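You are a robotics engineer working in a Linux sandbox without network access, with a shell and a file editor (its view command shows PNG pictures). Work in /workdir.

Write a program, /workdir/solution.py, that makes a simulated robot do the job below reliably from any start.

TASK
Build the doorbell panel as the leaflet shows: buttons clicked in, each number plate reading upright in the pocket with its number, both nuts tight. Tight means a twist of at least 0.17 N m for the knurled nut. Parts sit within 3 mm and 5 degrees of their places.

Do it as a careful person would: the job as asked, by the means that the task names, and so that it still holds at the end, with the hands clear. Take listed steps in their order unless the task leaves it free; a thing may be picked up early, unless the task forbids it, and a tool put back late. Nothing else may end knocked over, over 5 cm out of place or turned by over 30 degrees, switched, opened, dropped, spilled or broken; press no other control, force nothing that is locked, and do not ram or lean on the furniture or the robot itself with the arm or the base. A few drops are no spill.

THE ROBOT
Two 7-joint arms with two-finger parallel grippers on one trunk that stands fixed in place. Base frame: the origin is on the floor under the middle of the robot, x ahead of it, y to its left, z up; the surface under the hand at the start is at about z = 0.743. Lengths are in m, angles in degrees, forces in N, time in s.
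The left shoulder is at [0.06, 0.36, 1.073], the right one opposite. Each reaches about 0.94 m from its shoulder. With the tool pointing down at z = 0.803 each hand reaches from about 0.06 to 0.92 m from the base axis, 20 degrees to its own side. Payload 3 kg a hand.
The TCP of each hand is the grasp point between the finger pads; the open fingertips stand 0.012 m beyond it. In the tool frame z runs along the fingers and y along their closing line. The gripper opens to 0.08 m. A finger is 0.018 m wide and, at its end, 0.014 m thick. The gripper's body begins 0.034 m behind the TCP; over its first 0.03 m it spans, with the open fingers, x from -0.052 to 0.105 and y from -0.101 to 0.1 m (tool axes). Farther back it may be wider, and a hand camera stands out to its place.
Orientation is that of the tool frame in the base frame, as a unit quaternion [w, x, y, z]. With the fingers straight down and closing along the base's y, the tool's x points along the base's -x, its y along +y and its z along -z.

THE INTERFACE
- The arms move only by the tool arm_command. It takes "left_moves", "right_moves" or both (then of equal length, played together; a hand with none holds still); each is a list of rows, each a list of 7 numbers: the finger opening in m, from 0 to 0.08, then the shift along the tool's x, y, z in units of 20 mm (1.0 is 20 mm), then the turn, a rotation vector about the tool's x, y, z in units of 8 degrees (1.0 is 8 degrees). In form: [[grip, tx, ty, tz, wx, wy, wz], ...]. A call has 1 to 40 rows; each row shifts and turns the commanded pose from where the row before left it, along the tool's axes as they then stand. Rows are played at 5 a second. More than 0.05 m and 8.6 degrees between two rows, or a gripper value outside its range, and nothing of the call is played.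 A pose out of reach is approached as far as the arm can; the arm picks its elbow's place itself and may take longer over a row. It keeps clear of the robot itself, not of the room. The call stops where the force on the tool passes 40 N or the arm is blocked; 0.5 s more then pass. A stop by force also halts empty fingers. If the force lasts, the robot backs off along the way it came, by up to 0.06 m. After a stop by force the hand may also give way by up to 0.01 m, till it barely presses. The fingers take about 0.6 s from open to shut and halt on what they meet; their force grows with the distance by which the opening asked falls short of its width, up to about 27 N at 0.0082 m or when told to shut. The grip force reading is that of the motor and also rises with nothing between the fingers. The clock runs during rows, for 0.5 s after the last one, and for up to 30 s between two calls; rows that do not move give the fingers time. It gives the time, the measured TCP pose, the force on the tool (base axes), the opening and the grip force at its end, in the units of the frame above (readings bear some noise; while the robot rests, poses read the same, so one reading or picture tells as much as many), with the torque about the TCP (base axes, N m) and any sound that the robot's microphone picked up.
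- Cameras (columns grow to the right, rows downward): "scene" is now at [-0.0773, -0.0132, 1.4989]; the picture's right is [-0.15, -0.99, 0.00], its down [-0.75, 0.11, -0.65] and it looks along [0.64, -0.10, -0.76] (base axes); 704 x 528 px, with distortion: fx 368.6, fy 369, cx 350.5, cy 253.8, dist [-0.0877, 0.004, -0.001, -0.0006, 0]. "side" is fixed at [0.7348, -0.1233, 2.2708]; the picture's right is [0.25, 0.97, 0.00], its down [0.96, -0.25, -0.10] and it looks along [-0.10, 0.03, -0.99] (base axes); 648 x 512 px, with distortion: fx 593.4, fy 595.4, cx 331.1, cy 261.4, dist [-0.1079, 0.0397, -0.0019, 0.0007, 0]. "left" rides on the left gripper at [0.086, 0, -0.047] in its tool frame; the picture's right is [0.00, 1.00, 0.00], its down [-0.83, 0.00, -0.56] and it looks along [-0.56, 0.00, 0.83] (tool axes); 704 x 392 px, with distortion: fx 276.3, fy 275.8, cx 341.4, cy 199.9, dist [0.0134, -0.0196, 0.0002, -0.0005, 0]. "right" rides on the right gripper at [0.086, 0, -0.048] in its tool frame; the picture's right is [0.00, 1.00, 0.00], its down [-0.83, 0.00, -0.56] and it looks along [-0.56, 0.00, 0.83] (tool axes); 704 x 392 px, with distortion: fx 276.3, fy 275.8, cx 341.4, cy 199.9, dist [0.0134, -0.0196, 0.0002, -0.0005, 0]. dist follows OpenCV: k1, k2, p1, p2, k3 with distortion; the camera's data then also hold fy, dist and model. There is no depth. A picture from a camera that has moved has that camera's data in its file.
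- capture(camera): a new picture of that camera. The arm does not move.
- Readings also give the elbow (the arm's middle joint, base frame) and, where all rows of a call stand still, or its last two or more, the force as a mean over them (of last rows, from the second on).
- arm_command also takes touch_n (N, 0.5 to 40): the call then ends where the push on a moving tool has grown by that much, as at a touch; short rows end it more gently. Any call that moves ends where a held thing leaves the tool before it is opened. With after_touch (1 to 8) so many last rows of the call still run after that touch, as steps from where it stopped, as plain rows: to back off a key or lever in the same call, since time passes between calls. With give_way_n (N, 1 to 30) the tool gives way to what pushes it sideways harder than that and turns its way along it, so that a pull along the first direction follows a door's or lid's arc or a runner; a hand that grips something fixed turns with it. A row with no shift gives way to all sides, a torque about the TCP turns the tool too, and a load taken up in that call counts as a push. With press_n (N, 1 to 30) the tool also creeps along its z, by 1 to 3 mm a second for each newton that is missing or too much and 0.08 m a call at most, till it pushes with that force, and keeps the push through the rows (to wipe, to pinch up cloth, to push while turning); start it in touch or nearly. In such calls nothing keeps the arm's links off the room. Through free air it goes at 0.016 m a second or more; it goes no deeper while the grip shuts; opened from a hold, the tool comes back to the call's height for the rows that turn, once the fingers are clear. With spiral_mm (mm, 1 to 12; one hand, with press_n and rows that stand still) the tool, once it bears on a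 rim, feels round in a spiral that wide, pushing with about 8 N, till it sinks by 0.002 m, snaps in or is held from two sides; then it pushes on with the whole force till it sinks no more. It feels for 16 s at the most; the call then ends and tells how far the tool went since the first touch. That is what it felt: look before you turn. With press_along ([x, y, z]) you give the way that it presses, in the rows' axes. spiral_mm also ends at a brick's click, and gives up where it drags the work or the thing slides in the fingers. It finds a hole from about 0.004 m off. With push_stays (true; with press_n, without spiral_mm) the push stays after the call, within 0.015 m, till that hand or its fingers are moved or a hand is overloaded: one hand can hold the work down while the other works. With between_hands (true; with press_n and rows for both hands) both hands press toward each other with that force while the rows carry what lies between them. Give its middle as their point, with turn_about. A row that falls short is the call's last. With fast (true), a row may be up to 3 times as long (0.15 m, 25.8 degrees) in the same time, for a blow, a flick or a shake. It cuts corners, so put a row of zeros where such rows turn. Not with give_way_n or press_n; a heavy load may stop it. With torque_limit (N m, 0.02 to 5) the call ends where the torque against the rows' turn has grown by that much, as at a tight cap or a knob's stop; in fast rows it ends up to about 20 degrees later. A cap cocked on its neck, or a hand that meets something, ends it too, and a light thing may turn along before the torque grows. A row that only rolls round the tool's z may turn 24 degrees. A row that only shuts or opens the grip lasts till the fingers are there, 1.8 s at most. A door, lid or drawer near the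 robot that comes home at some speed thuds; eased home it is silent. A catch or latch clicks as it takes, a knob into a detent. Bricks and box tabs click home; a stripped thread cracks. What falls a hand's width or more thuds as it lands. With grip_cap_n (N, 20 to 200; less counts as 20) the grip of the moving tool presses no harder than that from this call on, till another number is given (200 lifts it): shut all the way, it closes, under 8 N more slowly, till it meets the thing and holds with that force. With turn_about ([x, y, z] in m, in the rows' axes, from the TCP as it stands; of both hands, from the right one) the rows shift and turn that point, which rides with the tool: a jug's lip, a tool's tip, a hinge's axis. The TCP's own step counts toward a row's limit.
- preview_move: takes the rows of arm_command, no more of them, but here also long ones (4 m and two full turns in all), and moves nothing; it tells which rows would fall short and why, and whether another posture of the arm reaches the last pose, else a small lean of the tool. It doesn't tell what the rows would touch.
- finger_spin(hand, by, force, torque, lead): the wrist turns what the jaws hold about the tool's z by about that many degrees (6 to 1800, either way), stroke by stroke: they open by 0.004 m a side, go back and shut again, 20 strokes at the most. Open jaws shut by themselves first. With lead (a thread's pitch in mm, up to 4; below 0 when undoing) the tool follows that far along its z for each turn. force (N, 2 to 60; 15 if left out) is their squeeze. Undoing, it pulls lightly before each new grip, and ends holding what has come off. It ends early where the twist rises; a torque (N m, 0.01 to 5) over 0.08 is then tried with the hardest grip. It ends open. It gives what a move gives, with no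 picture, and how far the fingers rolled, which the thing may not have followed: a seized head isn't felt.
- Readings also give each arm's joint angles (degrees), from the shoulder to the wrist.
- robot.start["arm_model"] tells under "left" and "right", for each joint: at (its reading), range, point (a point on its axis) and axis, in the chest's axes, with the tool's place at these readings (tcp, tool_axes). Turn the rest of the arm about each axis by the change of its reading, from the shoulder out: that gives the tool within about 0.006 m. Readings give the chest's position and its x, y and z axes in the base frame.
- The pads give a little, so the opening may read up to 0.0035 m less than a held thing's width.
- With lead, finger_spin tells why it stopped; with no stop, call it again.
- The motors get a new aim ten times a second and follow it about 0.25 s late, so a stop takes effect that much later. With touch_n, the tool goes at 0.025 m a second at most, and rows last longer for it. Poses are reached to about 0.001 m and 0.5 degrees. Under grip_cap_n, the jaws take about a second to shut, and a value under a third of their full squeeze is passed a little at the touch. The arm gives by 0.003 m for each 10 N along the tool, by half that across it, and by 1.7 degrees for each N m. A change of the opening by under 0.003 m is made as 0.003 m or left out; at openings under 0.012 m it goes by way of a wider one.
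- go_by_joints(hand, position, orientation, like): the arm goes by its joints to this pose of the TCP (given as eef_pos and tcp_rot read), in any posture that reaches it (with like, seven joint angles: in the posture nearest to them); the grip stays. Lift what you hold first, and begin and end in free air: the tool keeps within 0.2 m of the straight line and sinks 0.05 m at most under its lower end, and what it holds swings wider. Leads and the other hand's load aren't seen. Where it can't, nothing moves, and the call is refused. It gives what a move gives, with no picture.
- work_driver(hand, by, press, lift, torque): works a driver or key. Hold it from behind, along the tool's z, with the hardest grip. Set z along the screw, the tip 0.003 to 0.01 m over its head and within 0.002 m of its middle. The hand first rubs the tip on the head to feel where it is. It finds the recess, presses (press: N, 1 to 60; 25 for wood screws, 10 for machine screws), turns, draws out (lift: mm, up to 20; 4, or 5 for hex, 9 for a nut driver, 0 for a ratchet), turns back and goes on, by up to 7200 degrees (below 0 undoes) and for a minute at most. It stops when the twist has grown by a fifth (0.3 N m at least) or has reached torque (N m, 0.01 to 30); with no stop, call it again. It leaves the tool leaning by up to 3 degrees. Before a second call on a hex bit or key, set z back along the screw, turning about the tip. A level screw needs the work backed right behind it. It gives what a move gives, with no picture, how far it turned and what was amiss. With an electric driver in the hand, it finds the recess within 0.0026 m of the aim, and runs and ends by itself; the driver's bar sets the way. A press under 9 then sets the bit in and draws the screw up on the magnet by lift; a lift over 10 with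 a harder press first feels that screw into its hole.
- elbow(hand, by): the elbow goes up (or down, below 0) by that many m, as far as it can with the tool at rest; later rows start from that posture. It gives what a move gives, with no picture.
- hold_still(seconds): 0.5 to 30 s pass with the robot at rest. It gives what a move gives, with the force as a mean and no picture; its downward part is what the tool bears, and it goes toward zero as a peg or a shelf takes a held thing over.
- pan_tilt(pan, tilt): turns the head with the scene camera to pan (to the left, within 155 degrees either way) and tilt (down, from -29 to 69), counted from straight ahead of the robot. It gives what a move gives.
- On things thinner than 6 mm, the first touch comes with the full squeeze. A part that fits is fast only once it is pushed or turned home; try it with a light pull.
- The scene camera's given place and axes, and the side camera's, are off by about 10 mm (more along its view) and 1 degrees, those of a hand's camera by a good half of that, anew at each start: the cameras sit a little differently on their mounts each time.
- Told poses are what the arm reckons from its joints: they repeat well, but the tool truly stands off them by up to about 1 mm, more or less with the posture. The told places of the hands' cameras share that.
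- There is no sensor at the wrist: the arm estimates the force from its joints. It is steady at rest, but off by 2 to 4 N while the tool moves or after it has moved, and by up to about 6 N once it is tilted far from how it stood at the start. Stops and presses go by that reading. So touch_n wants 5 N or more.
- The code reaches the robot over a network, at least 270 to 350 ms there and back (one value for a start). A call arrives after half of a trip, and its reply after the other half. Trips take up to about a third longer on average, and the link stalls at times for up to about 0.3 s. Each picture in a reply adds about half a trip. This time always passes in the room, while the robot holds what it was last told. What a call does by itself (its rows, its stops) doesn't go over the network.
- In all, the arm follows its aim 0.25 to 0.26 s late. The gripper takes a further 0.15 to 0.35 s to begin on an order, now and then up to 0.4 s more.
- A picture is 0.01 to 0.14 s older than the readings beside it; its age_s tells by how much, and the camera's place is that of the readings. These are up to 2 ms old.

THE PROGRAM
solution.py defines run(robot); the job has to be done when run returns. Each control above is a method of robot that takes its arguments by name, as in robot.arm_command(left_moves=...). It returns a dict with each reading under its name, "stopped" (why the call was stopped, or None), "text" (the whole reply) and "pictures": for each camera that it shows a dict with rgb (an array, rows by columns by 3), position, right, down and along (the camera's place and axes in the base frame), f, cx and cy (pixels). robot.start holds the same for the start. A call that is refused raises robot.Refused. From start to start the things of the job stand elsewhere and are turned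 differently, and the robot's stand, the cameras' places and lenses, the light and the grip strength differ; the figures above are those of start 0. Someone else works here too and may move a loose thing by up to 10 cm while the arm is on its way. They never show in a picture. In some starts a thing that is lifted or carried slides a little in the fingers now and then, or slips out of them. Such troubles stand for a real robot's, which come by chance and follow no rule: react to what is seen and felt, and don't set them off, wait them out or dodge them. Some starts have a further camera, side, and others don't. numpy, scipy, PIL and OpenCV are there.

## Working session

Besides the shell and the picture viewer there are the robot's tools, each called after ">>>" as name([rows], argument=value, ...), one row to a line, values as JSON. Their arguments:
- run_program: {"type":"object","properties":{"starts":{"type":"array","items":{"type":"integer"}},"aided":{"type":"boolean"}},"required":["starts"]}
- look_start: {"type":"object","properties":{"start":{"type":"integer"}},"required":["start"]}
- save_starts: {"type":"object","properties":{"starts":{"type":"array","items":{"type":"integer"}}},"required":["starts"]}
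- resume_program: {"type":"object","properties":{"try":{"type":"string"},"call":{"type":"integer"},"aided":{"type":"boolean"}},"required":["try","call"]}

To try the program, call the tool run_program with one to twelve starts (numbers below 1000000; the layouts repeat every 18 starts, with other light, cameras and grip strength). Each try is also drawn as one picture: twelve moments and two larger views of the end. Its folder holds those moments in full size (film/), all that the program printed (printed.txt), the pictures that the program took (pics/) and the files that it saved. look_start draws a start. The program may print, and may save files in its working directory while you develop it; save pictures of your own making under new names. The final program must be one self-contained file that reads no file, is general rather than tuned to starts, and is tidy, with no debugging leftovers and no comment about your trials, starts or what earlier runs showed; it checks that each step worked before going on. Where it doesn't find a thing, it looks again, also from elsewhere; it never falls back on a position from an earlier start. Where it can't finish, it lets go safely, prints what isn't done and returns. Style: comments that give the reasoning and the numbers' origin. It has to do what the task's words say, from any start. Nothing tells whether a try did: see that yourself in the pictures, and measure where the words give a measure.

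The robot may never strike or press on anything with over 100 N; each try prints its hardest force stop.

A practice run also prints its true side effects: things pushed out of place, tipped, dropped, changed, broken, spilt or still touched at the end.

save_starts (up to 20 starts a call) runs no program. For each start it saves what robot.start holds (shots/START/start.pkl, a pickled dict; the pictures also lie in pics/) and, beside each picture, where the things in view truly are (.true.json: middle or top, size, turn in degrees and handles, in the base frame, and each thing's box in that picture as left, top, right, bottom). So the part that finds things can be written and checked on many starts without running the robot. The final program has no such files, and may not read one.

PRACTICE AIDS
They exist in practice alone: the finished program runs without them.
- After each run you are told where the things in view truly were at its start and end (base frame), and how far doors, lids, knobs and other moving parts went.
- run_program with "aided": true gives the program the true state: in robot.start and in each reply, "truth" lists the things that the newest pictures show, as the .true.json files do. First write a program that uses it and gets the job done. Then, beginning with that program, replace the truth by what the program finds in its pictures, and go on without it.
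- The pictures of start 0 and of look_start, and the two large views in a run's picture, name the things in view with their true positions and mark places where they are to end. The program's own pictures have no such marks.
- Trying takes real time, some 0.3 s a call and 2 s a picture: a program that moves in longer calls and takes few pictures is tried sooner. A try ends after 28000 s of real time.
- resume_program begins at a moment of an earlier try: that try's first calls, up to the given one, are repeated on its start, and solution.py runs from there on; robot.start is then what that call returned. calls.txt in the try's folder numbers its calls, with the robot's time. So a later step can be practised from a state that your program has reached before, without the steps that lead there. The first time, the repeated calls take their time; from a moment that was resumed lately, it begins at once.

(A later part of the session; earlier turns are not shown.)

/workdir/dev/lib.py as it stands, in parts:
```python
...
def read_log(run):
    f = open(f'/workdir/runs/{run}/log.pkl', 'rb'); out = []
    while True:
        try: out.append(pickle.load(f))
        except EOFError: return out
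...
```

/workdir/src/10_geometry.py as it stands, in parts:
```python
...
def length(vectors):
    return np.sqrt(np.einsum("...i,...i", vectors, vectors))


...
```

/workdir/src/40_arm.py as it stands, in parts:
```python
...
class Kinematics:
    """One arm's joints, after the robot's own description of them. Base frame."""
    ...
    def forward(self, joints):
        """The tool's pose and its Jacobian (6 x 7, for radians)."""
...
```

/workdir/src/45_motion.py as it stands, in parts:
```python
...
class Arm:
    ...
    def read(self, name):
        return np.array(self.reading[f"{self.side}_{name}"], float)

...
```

>>> run_program(starts=[200,203,202,204,205,208], aided=true)

```text
start 200: the program ran to its end; ended at 1273 s after 785 calls; force stops 0; side effects: none; picture: runs/030_start200/film.png
truly, at the start (base frame, m): round speaker middle [0.435, -0.186, 0.747], turned -7.0 degrees; number plate middle [0.652, -0.406, 0.738], turned 76.0 degrees; number plate middle [0.526, -0.372, 0.745], turned 46.0 degrees; number plate middle [0.719, -0.18, 0.747], turned 21.0 degrees; number plate middle [0.554, -0.168, 0.747], turned -89.0 degrees; number plate middle [0.709, -0.371, 0.743], turned -122.0 degrees; number plate middle [0.513, -0.254, 0.747], turned -105.0 degrees; number plate middle [0.465, -0.427, 0.738], turned 92.0 degrees; number plate middle [0.604, -0.232, 0.747], turned -134.0 degrees; face plate middle [0.464, 0.349, 0.751], turned -85.0 degrees; bell button middle [0.681, 0.428, 0.748], turned -20.0 degrees; bell button middle [0.677, 0.483, 0.748], turned -104.0 degrees; bell button middle [0.699, 0.275, 0.748], turned 48.0 degrees; bell button middle [0.518, 0.525, 0.739], turned 91.0 degrees; bell button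 middle [0.56, 0.438, 0.748], turned 18.0 degrees; bell button middle [0.63, 0.497, 0.748], turned -35.0 degrees
truly, at the end (base frame, m): round speaker middle [0.435, -0.186, 0.747], turned -7.0 degrees; number plate middle [0.652, -0.406, 0.738], turned 76.0 degrees; number plate middle [0.527, -0.377, 0.744], turned 41.0 degrees; number plate middle [0.722, -0.184, 0.747], turned 20.0 degrees; number plate middle [0.548, -0.169, 0.747], turned -90.0 degrees; number plate middle [0.711, -0.374, 0.742], turned -123.0 degrees; number plate middle [0.517, -0.255, 0.747], turned -105.0 degrees; number plate middle [0.465, -0.427, 0.738], turned 92.0 degrees; number plate middle [0.606, -0.233, 0.747], turned -135.0 degrees; face plate middle [0.464, 0.349, 0.751], turned -85.0 degrees; bell button middle [0.681, 0.428, 0.748], turned -20.0 degrees; bell button middle [0.677, 0.483, 0.748], turned -104.0 degrees; bell button middle [0.699, 0.275, 0.748], turned 48.0 degrees; bell button middle [0.518, 0.525, 0.739], turned 91.0 degrees; bell button middle [0.56, 0.438, 0.748], turned 18.0 degrees; bell button middle [0.63, 0.497, 0.748], turned -35.0 degrees
real 1620 cpu 25 sim 1273 calls 785

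start 203: the program ran to its end; ended at 1233 s after 785 calls; force stops 3, the hardest at 58 N; side effects: none; picture: runs/030_start203/film.png
truly, at the start (base frame, m): round speaker middle [0.612, -0.442, 0.758], turned 153.0 degrees; number plate middle [0.652, -0.302, 0.767], turned 172.0 degrees; number plate middle [0.542, -0.321, 0.767], turned 163.0 degrees; number plate middle [0.811, -0.23, 0.767], turned -156.0 degrees; number plate middle [0.762, -0.359, 0.767], turned -132.0 degrees; number plate middle [0.518, -0.173, 0.767], turned -79.0 degrees; number plate middle [0.796, -0.144, 0.767], turned -135.0 degrees; number plate middle [0.549, -0.257, 0.767], turned -89.0 degrees; number plate middle [0.677, -0.21, 0.767], turned 64.0 degrees; face plate middle [0.526, 0.336, 0.771], turned -84.0 degrees; bell button middle [0.704, 0.414, 0.768], turned 99.0 degrees; bell button middle [0.703, 0.373, 0.768], turned 89.0 degrees; bell button middle [0.71, 0.31, 0.768], turned 29.0 degrees; bell button middle [0.757, 0.309, 0.768], turned -108.0 degrees; bell button middle [0.632, 0.463, 0.768], turned 95.0 degrees; bell button middle [0.741, 0.424, 0.768], turned 36.0 degrees
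truly, at the end (base frame, m): round speaker middle [0.612, -0.442, 0.758], turned 153.0 degrees; number plate middle [0.652, -0.299, 0.767], turned 171.0 degrees; number plate middle [0.544, -0.313, 0.767], turned 162.0 degrees; number plate middle [0.847, -0.235, 0.758], turned -157.0 degrees; number plate middle [0.761, -0.359, 0.767], turned -131.0 degrees; number plate middle [0.52, -0.172, 0.767], turned -80.0 degrees; number plate middle [0.796, -0.144, 0.767], turned -135.0 degrees; number plate middle [0.549, -0.257, 0.767], turned -89.0 degrees; number plate middle [0.677, -0.21, 0.767], turned 64.0 degrees; face plate middle [0.526, 0.336, 0.771], turned -84.0 degrees; bell button middle [0.704, 0.414, 0.768], turned 99.0 degrees; bell button middle [0.703, 0.373, 0.768], turned 89.0 degrees; bell button middle [0.71, 0.31, 0.768], turned 29.0 degrees; bell button middle [0.757, 0.309, 0.768], turned -108.0 degrees; bell button middle [0.632, 0.463, 0.768], turned 95.0 degrees; bell button middle [0.742, 0.424, 0.768], turned 36.0 degrees
real 1599 cpu 24 sim 1232 calls 785

start 202: the program ran to its end; ended at 1130 s after 707 calls; force stops 0; side effects: none; picture: runs/030_start202/film.png
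truly, at the start (base frame, m): round speaker middle [0.442, -0.099, 0.754], turned -174.0 degrees; number plate middle [0.65, -0.095, 0.754], turned 79.0 degrees; number plate middle [0.695, -0.269, 0.754], turned -170.0 degrees; number plate middle [0.721, -0.188, 0.754], turned 29.0 degrees; number plate middle [0.443, -0.182, 0.754], turned 23.0 degrees; number plate middle [0.506, -0.295, 0.754], turned -104.0 degrees; number plate middle [0.721, -0.073, 0.754], turned 162.0 degrees; number plate middle [0.449, -0.292, 0.754], turned 178.0 degrees; number plate middle [0.67, -0.361, 0.745], turned -46.0 degrees; face plate middle [0.465, 0.416, 0.758], turned -87.0 degrees; bell button middle [0.631, 0.437, 0.756], turned -112.0 degrees; bell button middle [0.688, 0.512, 0.756], turned -28.0 degrees; bell button middle [0.689, 0.397, 0.756], turned -48.0 degrees; bell button middle [0.571, 0.38, 0.756], turned 48.0 degrees; bell button middle [0.643, 0.471, 0.756], turned -120.0 degrees; bell button middle [0.571, 0.563, 0.756], turned 129.0 degrees
truly, at the end (base frame, m): round speaker middle [0.442, -0.099, 0.754], turned -174.0 degrees; number plate middle [0.643, -0.093, 0.754], turned 79.0 degrees; number plate middle [0.695, -0.269, 0.754], turned -170.0 degrees; number plate middle [0.725, -0.193, 0.754], turned 27.0 degrees; number plate middle [0.442, -0.181, 0.754], turned 22.0 degrees; number plate middle [0.506, -0.295, 0.754], turned -104.0 degrees; number plate middle [0.74, -0.078, 0.75], turned 160.0 degrees; number plate middle [0.449, -0.292, 0.754], turned 178.0 degrees; number plate middle [0.67, -0.361, 0.745], turned -46.0 degrees; face plate middle [0.465, 0.416, 0.758], turned -87.0 degrees; bell button middle [0.631, 0.437, 0.756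], turned -112.0 degrees; bell button middle [0.688, 0.512, 0.756], turned -28.0 degrees; bell button middle [0.689, 0.397, 0.756], turned -48.0 degrees; bell button middle [0.571, 0.38, 0.756], turned 48.0 degrees; bell button middle [0.643, 0.471, 0.756], turned -120.0 degrees; bell button middle [0.571, 0.563, 0.756], turned 129.0 degrees
real 1409 cpu 26 sim 1130 calls 707

start 204: the program ran to its end; ended at 1141 s after 699 calls; force stops 1, the hardest at 65 N; side effects: none; picture: runs/030_start204/film.png
truly, at the start (base frame, m): round speaker middle [0.62, -0.293, 0.747], turned 92.0 degrees; number plate middle [0.53, -0.201, 0.747], turned -90.0 degrees; number plate middle [0.69, -0.253, 0.747], turned 83.0 degrees; number plate middle [0.737, -0.362, 0.747], turned -96.0 degrees; number plate middle [0.613, -0.223, 0.747], turned -79.0 degrees; number plate middle [0.815, -0.276, 0.747], turned 101.0 degrees; number plate middle [0.575, -0.474, 0.738], turned -2.0 degrees; number plate middle [0.544, -0.291, 0.747], turned -160.0 degrees; number plate middle [0.669, -0.386, 0.747], turned -114.0 degrees; face plate middle [0.555, 0.311, 0.751], turned -85.0 degrees; bell button middle [0.702, 0.387, 0.749], turned -22.0 degrees; bell button middle [0.661, 0.336, 0.749], turned -99.0 degrees; bell button middle [0.793, 0.414, 0.738], turned 95.0 degrees; bell button middle [0.688, 0.264, 0.749], turned -10.0 degrees; bell button middle [0.718, 0.445, 0.749], turned -86.0 degrees; bell button middle [0.742, 0.351, 0.749], turned -85.0 degrees
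truly, at the end (base frame, m): round speaker middle [0.62, -0.293, 0.747], turned 92.0 degrees; number plate middle [0.534, -0.199, 0.747], turned -91.0 degrees; number plate middle [0.697, -0.253, 0.747], turned 82.0 degrees; number plate middle [0.737, -0.362, 0.747], turned -96.0 degrees; number plate middle [0.621, -0.221, 0.747], turned -79.0 degrees; number plate middle [0.82, -0.274, 0.747], turned 100.0 degrees; number plate middle [0.575, -0.474, 0.738], turned -2.0 degrees; number plate middle [0.544, -0.291, 0.747], turned -160.0 degrees; number plate middle [0.669, -0.386, 0.747], turned -114.0 degrees; face plate middle [0.555, 0.311, 0.751], turned -85.0 degrees; bell button middle [0.702, 0.387, 0.749], turned -22.0 degrees; bell button middle [0.661, 0.336, 0.749], turned -99.0 degrees; bell button middle [0.793, 0.414, 0.738], turned 95.0 degrees; bell button middle [0.688, 0.264, 0.749], turned -10.0 degrees; bell button middle [0.718, 0.445, 0.749], turned -86.0 degrees; bell button middle [0.742, 0.351, 0.749], turned -85.0 degrees
real 1398 cpu 24 sim 1141 calls 699

start 205: the program ran to its end; ended at 1194 s after 784 calls; force stops 3, the hardest at 55 N; side effects: none; picture: runs/030_start205/film.png
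truly, at the start (base frame, m): round speaker middle [0.468, -0.359, 0.761], turned 72.0 degrees; number plate middle [0.642, -0.36, 0.761], turned -102.0 degrees; number plate middle [0.591, -0.307, 0.761], turned 126.0 degrees; number plate middle [0.538, -0.282, 0.761], turned 103.0 degrees; number plate middle [0.695, -0.25, 0.761], turned 82.0 degrees; number plate middle [0.69, -0.364, 0.761], turned 90.0 degrees; number plate middle [0.708, -0.437, 0.761], turned 145.0 degrees; number plate middle [0.523, -0.471, 0.752], turned 69.0 degrees; number plate middle [0.444, -0.45, 0.757], turned 46.0 degrees; face plate middle [0.551, 0.283, 0.765], turned -93.0 degrees; bell button middle [0.767, 0.356, 0.763], turned -18.0 degrees; bell button middle [0.665, 0.329, 0.763], turned 46.0 degrees; bell button middle [0.698, 0.222, 0.763], turned -123.0 degrees; bell button middle [0.748, 0.229, 0.763], turned -134.0 degrees; bell button middle [0.74, 0.411, 0.763], turned -95.0 degrees; bell button middle [0.679, 0.365, 0.763], turned 0.0 degrees
truly, at the end (base frame, m): round speaker middle [0.468, -0.36, 0.761], turned 72.0 degrees; number plate middle [0.646, -0.36, 0.761], turned -103.0 degrees; number plate middle [0.592, -0.306, 0.761], turned 125.0 degrees; number plate middle [0.543, -0.28, 0.761], turned 103.0 degrees; number plate middle [0.705, -0.252, 0.761], turned 82.0 degrees; number plate middle [0.69, -0.364, 0.761], turned 90.0 degrees; number plate middle [0.708, -0.437, 0.761], turned 145.0 degrees; number plate middle [0.523, -0.471, 0.752], turned 69.0 degrees; number plate middle [0.444, -0.451, 0.757], turned 45.0 degrees; face plate middle [0.551, 0.283, 0.765], turned -93.0 degrees; bell button middle [0.767, 0.356, 0.763], turned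 -18.0 degrees; bell button middle [0.665, 0.329, 0.763], turned 46.0 degrees; bell button middle [0.698, 0.222, 0.763], turned -123.0 degrees; bell button middle [0.748, 0.229, 0.763], turned -134.0 degrees; bell button middle [0.74, 0.411, 0.763], turned -95.0 degrees; bell button middle [0.679, 0.365, 0.763], turned 0.0 degrees
real 1485 cpu 23 sim 1194 calls 784

start 208: the program ran to its end; ended at 1225 s after 786 calls; force stops 1, the hardest at 46 N; side effects: none; picture: runs/030_start208/film.png
truly, at the start (base frame, m): round speaker middle [0.586, -0.277, 0.763], turned -157.0 degrees; number plate middle [0.784, -0.362, 0.763], turned 14.0 degrees; number plate middle [0.66, -0.217, 0.763], turned -80.0 degrees; number plate middle [0.732, -0.356, 0.763], turned 103.0 degrees; number plate middle [0.526, -0.33, 0.763], turned 9.0 degrees; number plate middle [0.534, -0.21, 0.763], turned -95.0 degrees; number plate middle [0.728, -0.219, 0.763], turned 22.0 degrees; number plate middle [0.613, -0.368, 0.763], turned 126.0 degrees; number plate middle [0.753, -0.444, 0.754], turned -53.0 degrees; face plate middle [0.528, 0.308, 0.767], turned -83.0 degrees; bell button middle [0.638, 0.452, 0.765], turned 179.0 degrees; bell button middle [0.639, 0.334, 0.765], turned 4.0 degrees; bell button middle [0.698, 0.492, 0.756], turned 150.0 degrees; bell button middle [0.783, 0.29, 0.754], turned -86.0 degrees; bell button middle [0.704, 0.357, 0.765], turned -104.0 degrees; bell button middle [0.729, 0.457, 0.765], turned -67.0 degrees
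truly, at the end (base frame, m): round speaker middle [0.586, -0.277, 0.763], turned -157.0 degrees; number plate middle [0.784, -0.362, 0.763], turned 14.0 degrees; number plate middle [0.622, -0.18, 0.763], turned -78.0 degrees; number plate middle [0.732, -0.356, 0.763], turned 103.0 degrees; number plate middle [0.528, -0.336, 0.763], turned 8.0 degrees; number plate middle [0.538, -0.21, 0.763], turned -95.0 degrees; number plate middle [0.731, -0.223, 0.763], turned 21.0 degrees; number plate middle [0.613, -0.368, 0.763], turned 126.0 degrees; number plate middle [0.753, -0.444, 0.754], turned -53.0 degrees; face plate middle [0.528, 0.308, 0.767], turned -83.0 degrees; bell button middle [0.638, 0.452, 0.765], turned 179.0 degrees; bell button middle [0.639, 0.334, 0.765], turned 4.0 degrees; bell button middle [0.698, 0.492, 0.756], turned 150.0 degrees; bell button middle [0.783, 0.29, 0.754], turned -86.0 degrees; bell button middle [0.704, 0.357, 0.765], turned -104.0 degrees; bell button middle [0.729, 0.457, 0.765], turned -67.0 degrees
real 1424 cpu 21 sim 1225 calls 786
```

```bash
cd /workdir && grep -h "\] X " runs/030_*/trace.txt | wc -l; grep "\] X " runs/030_*/trace.txt | grep " N'" ; grep -h "passed its limit" runs/030_*/trace.txt | wc -l; grep -h "\] X " runs/030_*/trace.txt | awk '{k=$4" "$5; n[k]++; d[k]+=$6; g[k]+=$7; f[k]+=$8; if($8>m[k])m[k]=$8} END{for(k in n) printf "%s n=%d depth %.1f gap %.1f Fz %.1f max %.1f\n",k,n[k],d[k]/n[k],1000*g[k]/n[k],f[k]/n[k],m[k]}' | sort -n -k1 -k2
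```

```text
1288
runs/030_start203/trace.txt:[186 298s] X 46 2 1.4 0.0433 1.8 ['40 N'] []
runs/030_start203/trace.txt:[720 1128s] X 46 2 2.2 0.0458 0.3 [] ['40 N']
runs/030_start204/trace.txt:[106 189s] X 18.5 2 2.2 0.0173 1.9 ['65 N'] []
runs/030_start205/trace.txt:[185 292s] X 46 2 2.3 0.0459 1.8 ['40 N'] []
runs/030_start205/trace.txt:[361 554s] X 46 2 2.4 0.0431 3.1 ['40 N'] []
runs/030_start205/trace.txt:[543 828s] X 46 2 2.4 0.0431 -0.3 ['55 N'] []
runs/030_start208/trace.txt:[456 725s] X 18.5 2 2.5 0.017 5.0 ['46 N'] []
8
18.5 0.5 n=92 depth 0.5 gap 16.4 Fz 0.3 max 3.9
18.5 2 n=92 depth 2.0 gap 16.9 Fz 0.9 max 5.8
18.5 3 n=92 depth 3.0 gap 19.6 Fz 0.4 max 4.2
18.5 3.5 n=92 depth 3.5 gap 19.9 Fz 0.3 max 2.5
18.5 4 n=92 depth 4.0 gap 20.0 Fz 0.4 max 2.8
18.5 4.5 n=92 depth 4.5 gap 20.0 Fz 0.3 max 2.2
18.5 5.5 n=92 depth 5.5 gap 20.0 Fz 0.4 max 3.3
46 0.5 n=92 depth 0.3 gap 39.4 Fz 0.9 max 14.9
46 2 n=92 depth 1.8 gap 40.2 Fz 1.1 max 12.9
46 3 n=92 depth 2.8 gap 42.4 Fz 1.1 max 11.1
46 3.5 n=92 depth 3.4 gap 42.7 Fz 0.8 max 11.7
46 4 n=92 depth 4.0 gap 42.8 Fz 0.1 max 1.9
46 4.5 n=92 depth 4.6 gap 42.8 Fz 0.2 max 2.7
46 5.5 n=92 depth 5.5 gap 42.8 Fz 0.2 max 2.6
```

```bash
cd /workdir && cat > tmp/a.py <<'EOF'
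exec(open('/workdir/dev/lib.py').read())
rows=[]
for run in sorted(glob.glob('/workdir/runs/02[689]_*')):
    run=os.path.basename(run); L=read_log(run); st=last=L[0][2]; K={s:Kinematics(st,s) for s in ('left','right')}; i=0
    for n,k,o in L[1:]:
        if isinstance(o,str):
            print(run,i,'refused',o[:80]); continue
        i+=1
        if n=='go_by_joints':
            s=k['hand']; q0=np.array(last[s+'_joint angles']); q1=np.array(o[s+'_joint angles']); like=np.array(k['like'])
            T=K[s].forward(q0+np.linspace(0,1,11)[:,None]*(like-q0))[0]
            dev=T[:,:3,3]-T[0,:3,3]
            rows.append((run,i,s,np.abs(like-q0).max(),np.abs(q1-like).max(),dev[:,2].min()*1000,length(dev).max()*1000,o['time_s']-last['time_s'],o['stopped'],q0.round(),like.round(),q1.round()))
        if 'left_eef_pos' in o: last=o
print(len(rows))
for r in sorted(rows,key=lambda r:r[5])[:14]: print(*[('%.1f'%x if isinstance(x,float) else str(x)[:44]) for x in r])
print([ (r[0],r[1],round(r[4])) for r in rows if r[4]>8])
print(np.percentile([r[5] for r in rows],[1,5,25,50]),np.percentile([r[6] for r in rows],[50,75,95,99]))
for r in rows:
    if r[8]: print(r)
EOF
python3 tmp/a.py
```

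```text
026_start3 925 refused REFUSED it found no way there; nothing moved
026_start3 926 refused REFUSED it found no way there; nothing moved
026_start3 926 refused REFUSED it found no way there; nothing moved
026_start3 927 refused REFUSED it found no way there; nothing moved
026_start3 928 refused REFUSED it found no way there; nothing moved
026_start3 928 refused REFUSED it found no way there; nothing moved
026_start3 929 refused REFUSED it found no way there; nothing moved
026_start3 929 refused REFUSED it found no way there; nothing moved
026_start3 929 refused REFUSED it found no way there; nothing moved
026_start3 938 refused REFUSED it found no way there; nothing moved
026_start3 938 refused REFUSED it found no way there; nothing moved
026_start3 938 refused REFUSED it found no way there; nothing moved
026_start3 939 refused REFUSED it found no way there; nothing moved
026_start3 939 refused REFUSED it found no way there; nothing moved
026_start3 939 refused REFUSED it found no way there; nothing moved
026_start3 939 refused REFUSED it found no way there; nothing moved
026_start3 939 refused REFUSED it found no way there; nothing moved
026_start3 939 refused REFUSED it found no way there; nothing moved
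026_start3 940 refused REFUSED it found no way there; nothing moved
026_start3 940 refused REFUSED it found no way there; nothing moved
026_start3 940 refused REFUSED it found no way there; nothing moved
026_start3 949 refused REFUSED it found no way there; nothing moved
026_start3 949 refused REFUSED it found no way there; nothing moved
026_start3 949 refused REFUSED it found no way there; nothing moved
026_start3 950 refused REFUSED it found no way there; nothing moved
026_start3 951 refused REFUSED it found no way there; nothing moved
026_start3 951 refused REFUSED it found no way there; nothing moved
026_start3 952 refused REFUSED it found no way there; nothing moved
026_start3 953 refused REFUSED it found no way there; nothing moved
026_start3 953 refused REFUSED it found no way there; nothing moved
026_start3 954 refused REFUSED it found no way there; nothing moved
026_start3 955 refused REFUSED it found no way there; nothing moved
026_start3 955 refused REFUSED it found no way there; nothing moved
173
026_start11 367 left 66.7 2.0 -60.0 69.2 2.9 None [-13.  45.  27.  88. -38.  74.  24.] [ 39.  50. -40.  90.  12.  67.  -3.] [ 38.  49. -38.  90.  10.  67.  -2.]
028_start46 241 left 62.8 0.4 -52.7 61.5 2.8 None [ 67.  31. -23. 120. -34.  19.  86.] [  9.  37.  40. 115. -77.  43. 109.] [  8.  37.  40. 115. -77.  43. 109.]
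029_start208 247 left 61.6 2.3 -50.4 58.4 2.7 None [ 66.  30. -22. 120. -35.  20.  87.] [  9.  36.  40. 115. -76.  43. 109.] [ 11.  35.  38. 116. -75.  41. 108.]
029_start208 142 left 61.0 2.2 -49.5 57.1 2.6 None [ 65.  30. -21. 120. -37.  19.  89.] [  9.  36.  40. 115. -76.  43. 109.] [ 11.  35.  38. 115. -75.  42. 108.]
028_start46 139 left 60.3 0.5 -49.1 56.8 2.9 None [ 65.  30. -20. 120. -38.  20.  89.] [  9.  37.  40. 115. -77.  43. 109.] [  8.  37.  40. 115. -77.  43. 109.]
029_start201 475 right 57.9 1.2 -48.6 57.9 2.6 None [-32.  42.  56. 123. -45.  42. -79.] [  26.   23.    0.  126.   10.   33. -116.] [  25.   23.    1.  126.    9.   33. -115.]
029_start201 276 left 62.2 1.9 -47.5 57.1 2.5 None [ 38.  68. -50.  71.  52.  48.  73.] [  5.  55.   0.  73. -10.  38. 101.] [  6.  54.  -1.  73.  -8.  38. 100.]
029_start208 354 left 54.6 33.7 -47.1 53.6 1.8 stopped (left hand): the force on the tool p [ 48.  42. -15.  94.  13.  46. -10.] [  3.  50.  40.  92. -38.  53.  18.] [31. 44.  6. 94. -7. 48.  1.]
029_start206 451 left 57.2 2.2 -47.0 57.4 2.6 None [-22.  41.  56. 124. -52.  44. -60.] [ 35.  23.   0. 128.   0.  30. -95.] [ 33.  23.   2. 128.  -1.  30. -94.]
029_start204 14 left 54.4 0.1 -45.7 53.7 2.6 None [ 62.  56. -54.  84.  56.  78.  40.] [23. 40.  0. 88. 14. 62. 59.] [23. 40.  0. 88. 14. 62. 60.]
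028_start26 267 right 81.5 0.6 -44.3 48.8 3.2 None [ 98.  43. -45. 121.  24.  13.  41.] [ 47.  30.   0. 118. -57.  23.  98.] [ 48.  30.  -1. 118. -57.  23.  98.]
026_start34 454 right 50.1 0.7 -43.5 51.6 2.4 None [ 68.  49. -50. 104.  48.  51.  73.] [ 24.  34.   0. 106.   0.  39. 102.] [ 24.  34.  -1. 106.   0.  39. 101.]
029_start204 10 left 55.3 3.5 -43.3 49.3 3.3 None [ 26.  59.  15.  60. -22.  70. -42.] [ 57.  65. -40.  59.  30.  72. -62.] [ 55.  65. -36.  59.  26.  72. -60.]
029_start202 607 right 52.2 3.5 -43.1 49.6 2.4 None [ 43.  56.  12.  68. -12.  56.  -6.] [ 76.  63. -40.  67.  40.  63. -28.] [ 74.  62. -37.  67.  37.  62. -26.]
[('029_start201', 281, 9), ('029_start208', 354, 34), ('029_start210', 527, 38)]
[-51.075 -46.238 -27.412 -16.058] [18.891 31.662 54.972 63.681]
('029_start208', 354, 'left', np.float64(54.6), np.float64(33.7), np.float64(-47.070506358033), np.float64(53.56143913608113), 1.8000000000000682, 'stopped (left hand): the force on the tool passed its limit at 40 N (the readings are from after the stop); the commanded pose is now the measured one', array([ 48.,  42., -15.,  94.,  13.,  46., -10.]), array([  3.,  50.,  40.,  92., -38.,  53.,  18.]), array([31., 44.,  6., 94., -7., 48.,  1.]))
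```

```bash
cd /workdir && awk '/=== STEP 18/{f=1} /=== STEP 19/{f=0} f' runs/029_start202/trace.txt | grep -E "finger_spin|spun|top |TWIST|inserted|torque_limit" | sed -E "s/q \[[^]]*\]//; s/ +/ /g" | cut -c1-330; echo; for r in 203 210; do awk '/=== STEP 18/{f=1} /=== STEP 19/{f=0} f' runs/029_start$r/trace.txt | grep -E "finger_spin|spun|top |TWIST|inserted" | sed -E "s/q \[[^]]*\]//; s/ +/ /g" | cut -c1-330; done; grep -h -B1 "TWIST the" runs/029_*/trace.txt | grep -o "stopped.*" | cut -c1-150 | sed -E 's/row [0-9]+//' | sort | uniq -c
```

```text
[534 1104s] inserted nut short -1.0 [0.3343 0.2372]
[539 1177s] finger_spin {'hand': 'right', 'by': 1800, 'lead': 1.0, 'torque': 0.30000000000000004} [0.5396, 0.2307, 0.803] F [0.0, -2.7, 0.1] gap 0.0383 0.1 | {'fingers rolled': '1060.0', 'strokes': '7'}
[539 1177s] spun [ 0.1947 0.1783 15.9598]
[544 1190s] top 8 [-0.4313 0.7044 3.3594] None
[548 1260s] finger_spin {'hand': 'right', 'by': 1800, 'lead': 1.0, 'torque': 0.30000000000000004} [0.5396, 0.2298, 0.7999] F [-0.3, -1.8, 0.2] gap 0.0381 0.2 | {'fingers rolled': '1050.0', 'strokes': '7'}
[548 1260s] spun [ 1.0956 0.1287 12.8605]
[553 1273s] top 8 [-0.2457 0.3933 0.3596] None
[558 1287s] arm_command {'right_moves': 20, 'torque_limit': 0.27} [0.5399, 0.2307, 0.8004] F [-1.0, -5.3, 0.6] gap 0.0235 29.3 | 
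[559 1288s] TWIST None -79.94086911217718
[563 1366s] finger_spin {'hand': 'right', 'by': 1800, 'lead': 1.0, 'torque': 0.30000000000000004} [0.5393, 0.23, 0.8017] F [0.6, -2.2, 0.5] gap 0.0381 0.1 | {'fingers rolled': '1050.0', 'strokes': '7'}
[563 1366s] spun [ 0.8783 -0.1596 14.6604]
[568 1378s] top 8 [-0.5396 0.5094 0.0593] None
[573 1392s] arm_command {'right_moves': 20, 'torque_limit': 0.27} [0.5398, 0.2306, 0.8002] F [1.0, -0.6, 1.3] gap 0.024 30.0 | 
[574 1393s] TWIST None -79.94098443187838
[578 1460s] finger_spin {'hand': 'right', 'by': 1800, 'lead': 1.0, 'torque': 0.30000000000000004} [0.5385, 0.2307, 0.7988] F [-0.5, 0.7, 0.0] gap 0.0373 0.1 | {'fingers rolled': '870.0', 'strokes': '6'}
[578 1460s] spun [ 0.1381 -0.9211 11.7601]
[583 1473s] top 8 [-0.7501 0.3205 0.0592] None
[588 1485s] arm_command {'right_moves': 20, 'torque_limit': 0.27} [0.5394, 0.2307, 0.8001] F [1.0, -0.6, 1.2] gap 0.024 30.1 | 
[589 1486s] TWIST None -79.82733261055621
[593 1558s] finger_spin {'hand': 'right', 'by': 1800, 'lead': 1.0, 'torque': 0.30000000000000004} [0.5395, 0.2305, 0.7982] F [0.2, -1.0, 1.2] gap 0.0373 0.0 | {'fingers rolled': '752.0', 'strokes': '7'}
[593 1558s] spun [ 0.3925 0.0665 11.16 ]
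[598 1568s] top 8 [-1.1388 0.542 0.1589] None
[603 1578s] arm_command {'right_moves': 20, 'torque_limit': 0.27} [0.5395, 0.2303, 0.8006] F [-0.3, -2.8, 2.6] gap 0.0232 29.5 | {'stopped in row 11 (right hand)': 'the torque grew by the amount asked; the commanded pose is now the measured one'}
[604 1580s] TWIST stopped in row 11 (right hand): the torque grew by the amount asked; the commanded pose is now the measured one -34.489125106956024

[460 917s] inserted nut short -0.3 [-0.053 0.1713]
[465 989s] finger_spin {'hand': 'right', 'by': 1800, 'lead': 1.0, 'torque': 0.30000000000000004} [0.6113, 0.1558, 0.8146] F [-1.3, 0.8, -1.2] gap 0.0375 0.1 | {'fingers rolled': '1060.0', 'strokes': '7'}
[465 989s] spun [-0.7168 -0.0472 15.464 ]
[470 1002s] top 8 [0.2032 0.5065 4.4633] None
[474 1071s] finger_spin {'hand': 'right', 'by': 1800, 'lead': 1.0, 'torque': 0.30000000000000004} [0.6113, 0.1549, 0.8137] F [-1.3, 0.4, 0.4] gap 0.038 0.0 | {'fingers rolled': '1060.0', 'strokes': '7'}
[474 1071s] spun [ 0.1773 -0.1465 14.5635]
[479 1083s] top 8 [ 0.0032 -0.3779 1.4637] None
[485 1096s] TWIST None -80.3759911711496
[489 1175s] finger_spin {'hand': 'right', 'by': 1800, 'lead': 1.0, 'torque': 0.30000000000000004} [0.6112, 0.1544, 0.8124] F [-0.7, -0.8, -2.0] gap 0.0378 0.1 | {'fingers rolled': '612.0', 'strokes': '9'}
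[489 1175s] spun [ 0.6626 -0.3013 13.2633]
[494 1184s] top 8 [-0.4939 -0.3229 1.2639] None
[500 1194s] TWIST stopped in row 4 (right hand): the torque grew by the amount asked; the commanded pose is now the measured one -9.502836396497983
[477 1006s] inserted nut short -0.7 [-0.4613 -0.0218]
[482 1079s] finger_spin {'hand': 'left', 'by': 1800, 'lead': 1.0, 'torque': 0.30000000000000004} [0.5588, 0.1512, 0.8094] F [-0.5, -2.0, 2.3] gap 0.0384 0.0 | {'fingers rolled': '1170.0', 'strokes': '7'}
[482 1079s] spun [-0.5859 -0.5839 16.4308]
[487 1095s] top 8 [0.7167 0.5514 4.1312] None
[491 1181s] finger_spin {'hand': 'left', 'by': 1800, 'lead': 1.0, 'torque': 0.30000000000000004} [0.5581, 0.1507, 0.8073] F [-0.2, -3.1, 2.1] gap 0.0372 0.0 | {'fingers rolled': '1050.0', 'strokes': '9'}
[491 1181s] spun [-0.0647 -1.269 14.331 ]
[496 1194s] top 8 [0.2122 0.7365 1.031 ] None
[502 1208s] TWIST None -80.16432642686419
[506 1246s] finger_spin {'hand': 'left', 'by': 1800, 'lead': 1.0, 'torque': 0.30000000000000004} [0.558, 0.1513, 0.8073] F [0.5, -1.5, 1.3] gap 0.0367 0.1 | {'fingers rolled': '313.0', 'strokes': '4'}
[506 1246s] spun [-0.6615 -1.3866 14.3308]
[511 1257s] top 8 [0.7149 0.6513 1.0312] None
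[517 1269s] TWIST stopped in row 11 (left hand): the torque grew by the amount asked; the commanded pose is now the measured one -34.55451141655436
```

```bash
cd /workdir && cat > tmp/a.py <<'EOF'
exec(open('/workdir/dev/lib.py').read())
for run in sorted(glob.glob('/workdir/runs/02[89]_*')):
    run=os.path.basename(run); L=[e for e in read_log(run) if not isinstance(e[2],str)]; out=[]
    for i,(n,k,o) in enumerate(L):
        if 'torque_limit' in k:
            s='left' if 'left_moves' in k else 'right'
            out.append('%s g%.0f [%.2f %.2f %.2f]%s'%(s[0],o[s+'_grasp_force'],L[i-1][2][s+'_moment'][2],o[s+'_moment'][2],L[i+1][2][s+'_moment'][2],'S' if o['stopped'] else '-'))
        if n=='finger_spin' and run=='029_start202' and i in (563,578,593): print(o['text'][:700],'\n')
    print(run,' '.join(out))
EOF
python3 tmp/a.py
```

```text
028_start21 l g28 [-0.04 0.06 -0.03]S
028_start26 l g33 [-0.52 -0.70 -0.48]S
028_start35 r g42 [0.10 -0.02 0.13]S
028_start41 r g29 [0.09 -0.13 -0.03]S
028_start46 r g29 [0.16 0.10 0.18]S
028_start85 r g36 [-0.04 0.06 0.23]S
029_start200 r g36 [0.09 0.11 0.11]S r g35 [0.13 -0.04 0.12]S
029_start201 r g42 [0.09 -0.12 0.05]S r g41 [0.09 0.13 0.14]S
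time_s: 1365.8
left_eef_pos: [0.3544, 0.5304, 1.0237]
left_tcp_rot: [0.0, -0.258, 0.966, 0.0]
left_force: [0.2, -1.1, 0.2]
left_mean force: [0.15, -1.12, 0.24]
left_moment: [-0.02, -0.32, -0.12]
left_finger_gap: 0.0
left_grasp_force: 23.3
left_joint angles: [-18.2, -35.2, -12.0, 158.9, -8.3, 55.9, 6.5]
left_elbow: [-0.056, 0.3401, 1.3781]
right_eef_pos: [0.5393, 0.23, 0.8017]
right_tcp_rot: [-0.001, 0.46, 0.888, 0.004]
right_force: [0.6, -2.2, 0.5]
right_mean force: [0.7, -2.38, 0.63]
right_moment: [0.05, -0.06, -0.02]
right_finger_gap: 0.0381
right_grasp_force: 0.1
right_joint angles: [56.0, 58.6, -7.6, 68.0, 8.3, 53.4, 101.9]
right_elbow: [0.2439, -0.1072, 1.1683]
chest position: [-0.0, 0. 

time_s: 1460.2
left_eef_pos: [0.3544, 0.5304, 1.0237]
left_tcp_rot: [0.0, -0.258, 0.966, 0.0]
left_force: [-0.2, -0.8, 0.0]
left_mean force: [-0.18, -0.61, 0.02]
left_moment: [0.16, -0.27, 0.0]
left_finger_gap: 0.0
left_grasp_force: 23.8
left_joint angles: [-18.2, -35.2, -11.9, 158.9, -8.3, 55.9, 6.5]
left_elbow: [-0.056, 0.3401, 1.3781]
right_eef_pos: [0.5385, 0.2307, 0.7988]
right_tcp_rot: [0.001, 0.456, 0.89, 0.0]
right_force: [-0.5, 0.7, 0.0]
right_mean force: [0.45, 1.3, -0.43]
right_moment: [-0.28, -0.35, -0.1]
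right_finger_gap: 0.0373
right_grasp_force: 0.1
right_joint angles: [56.2, 59.3, -7.8, 67.0, 8.1, 54.2, 101.7]
right_elbow: [0.2439, -0.106, 1.1639]
chest position: [-0.0, 0.000 

time_s: 1558.4
left_eef_pos: [0.3544, 0.5304, 1.0237]
left_tcp_rot: [0.0, -0.258, 0.966, 0.0]
left_force: [0.1, -0.9, 0.0]
left_mean force: [0.08, -0.97, 0.08]
left_moment: [0.04, -0.31, -0.24]
left_finger_gap: 0.0
left_grasp_force: 23.4
left_joint angles: [-18.3, -35.2, -11.9, 158.9, -8.3, 55.9, 6.5]
left_elbow: [-0.056, 0.3401, 1.3781]
right_eef_pos: [0.5395, 0.2305, 0.7982]
right_tcp_rot: [-0.003, -0.535, 0.845, -0.002]
right_force: [0.2, -1.0, 1.2]
right_mean force: [0.26, -0.93, 1.03]
right_moment: [0.01, -0.01, -0.12]
right_finger_gap: 0.0373
right_grasp_force: 0.0
right_joint angles: [43.0, 60.2, 12.2, 66.1, -13.0, 55.4, -8.1]
right_elbow: [0.278, -0.1331, 1.1603]
chest position: [-0. 

029_start202 r g29 [-0.12 -0.05 -0.02]- r g30 [0.06 0.06 -0.12]- r g30 [0.07 0.21 0.01]- r g30 [-0.01 -0.01 -0.11]S r g30 [0.04 -0.03 -0.07]S
029_start203 r g26 [0.17 0.27 -0.01]- r g26 [0.10 -0.08 -0.03]S r g27 [0.05 0.12 0.06]S
029_start204 r g32 [-0.03 -0.17 -0.07]S r g32 [-0.20 -0.34 -0.25]S
029_start205 r g29 [0.00 0.03 0.04]S r g29 [0.22 0.00 -0.14]- r g29 [-0.21 -0.14 -0.11]S
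029_start206 l g28 [-0.04 -0.12 0.03]S r g29 [0.18 -0.04 0.14]S
029_start207 l g34 [-0.02 0.00 0.13]S l g34 [-0.08 -0.01 0.07]S
029_start208 r g44 [0.03 -0.15 -0.01]S r g44 [-0.03 0.00 -0.01]S
029_start209 
029_start210 l g25 [0.30 0.18 0.03]- l g25 [0.38 0.29 0.18]S r g25 [0.16 -0.01 0.15]S
029_start211 r g34 [0.35 0.15 0.15]S r g34 [0.22 0.17 0.11]S
```

```bash
cd /workdir && cat > tmp/a.py <<'EOF'
exec(open('/workdir/dev/lib.py').read())
for run in sorted(glob.glob('/workdir/runs/029_*')):
    run=os.path.basename(run); L=[e for e in read_log(run) if not isinstance(e[2],str)]; out=[]
    for i,(n,k,o) in enumerate(L):
        if n=='finger_spin': out.append('%s/%s:%s'%(int(o['fingers rolled']),o['strokes'],(o['stopped'] or '-')[:150]))
        if n=='finger_spin' and run=='029_start202' and i in (563,578,593): print(o['text'][760:],'\n')
    print(run,' | '.join(out))
M=np.array([o['left_moment'] for n,k,o in L[400:600] if 'left_moment' in o]); print(M.std(0), np.diff(M,axis=0).std(0)/2**.5)
EOF
python3 tmp/a.py
```

```text
029_start200 1060/7:- | 1060/7:- | 1080/7:- | 1080/7:-
029_start201 1060/7:- | 1060/7:- | 1070/7:- | 1070/7:-
[0.0, 0.0, 1.0]]
head pan, tilt: [8.9, 50.2]
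stops so far: 1, the hardest at 40 N
fingers rolled: 1050.0
strokes: 7 

0, 0.0, 1.0]]
head pan, tilt: [8.9, 50.2]
stops so far: 1, the hardest at 40 N
fingers rolled: 870.0
strokes: 6 

.0], [0.0, 0.0, 1.0]]
head pan, tilt: [8.9, 50.2]
stops so far: 1, the hardest at 40 N
fingers rolled: 752.0
strokes: 7
stopped: the twist at the wrist rose to the torque asked for 

029_start202 1060/7:- | 1050/7:- | 1050/7:- | 870/6:- | 752/7:the twist at the wrist rose to the torque asked for | 1070/7:- | 1070/7:-
029_start203 1060/7:- | 1060/7:- | 612/9:the twist at the wrist rose to the torque asked for | 1070/7:- | 1070/7:-
029_start204 1050/7:- | 1050/7:- | 1070/7:- | 1070/7:-
029_start205 1060/7:- | 1060/7:- | 1080/7:- | 1080/7:- | 159/3:the twist at the wrist rose to the torque asked for
029_start206 1170/7:- | 994/8:the twist at the wrist rose to the torque asked for | 1070/7:- | 1070/7:-
029_start207 1170/7:- | 1039/8:the twist at the wrist rose to the torque asked for | 1150/7:- | 1045/9:the twist at the wrist rose to the torque asked for
029_start208 1060/7:- | 1060/7:- | 1070/7:- | 1070/7:-
029_start209 
029_start210 1170/7:- | 1050/9:- | 313/4:the twist at the wrist rose to the torque asked for | 1080/7:- | 1080/7:-
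029_start211 1070/7:- | 1070/7:- | 1080/7:- | 1080/7:-
[0.115 0.132 0.082] [0.06  0.075 0.04 ]
```

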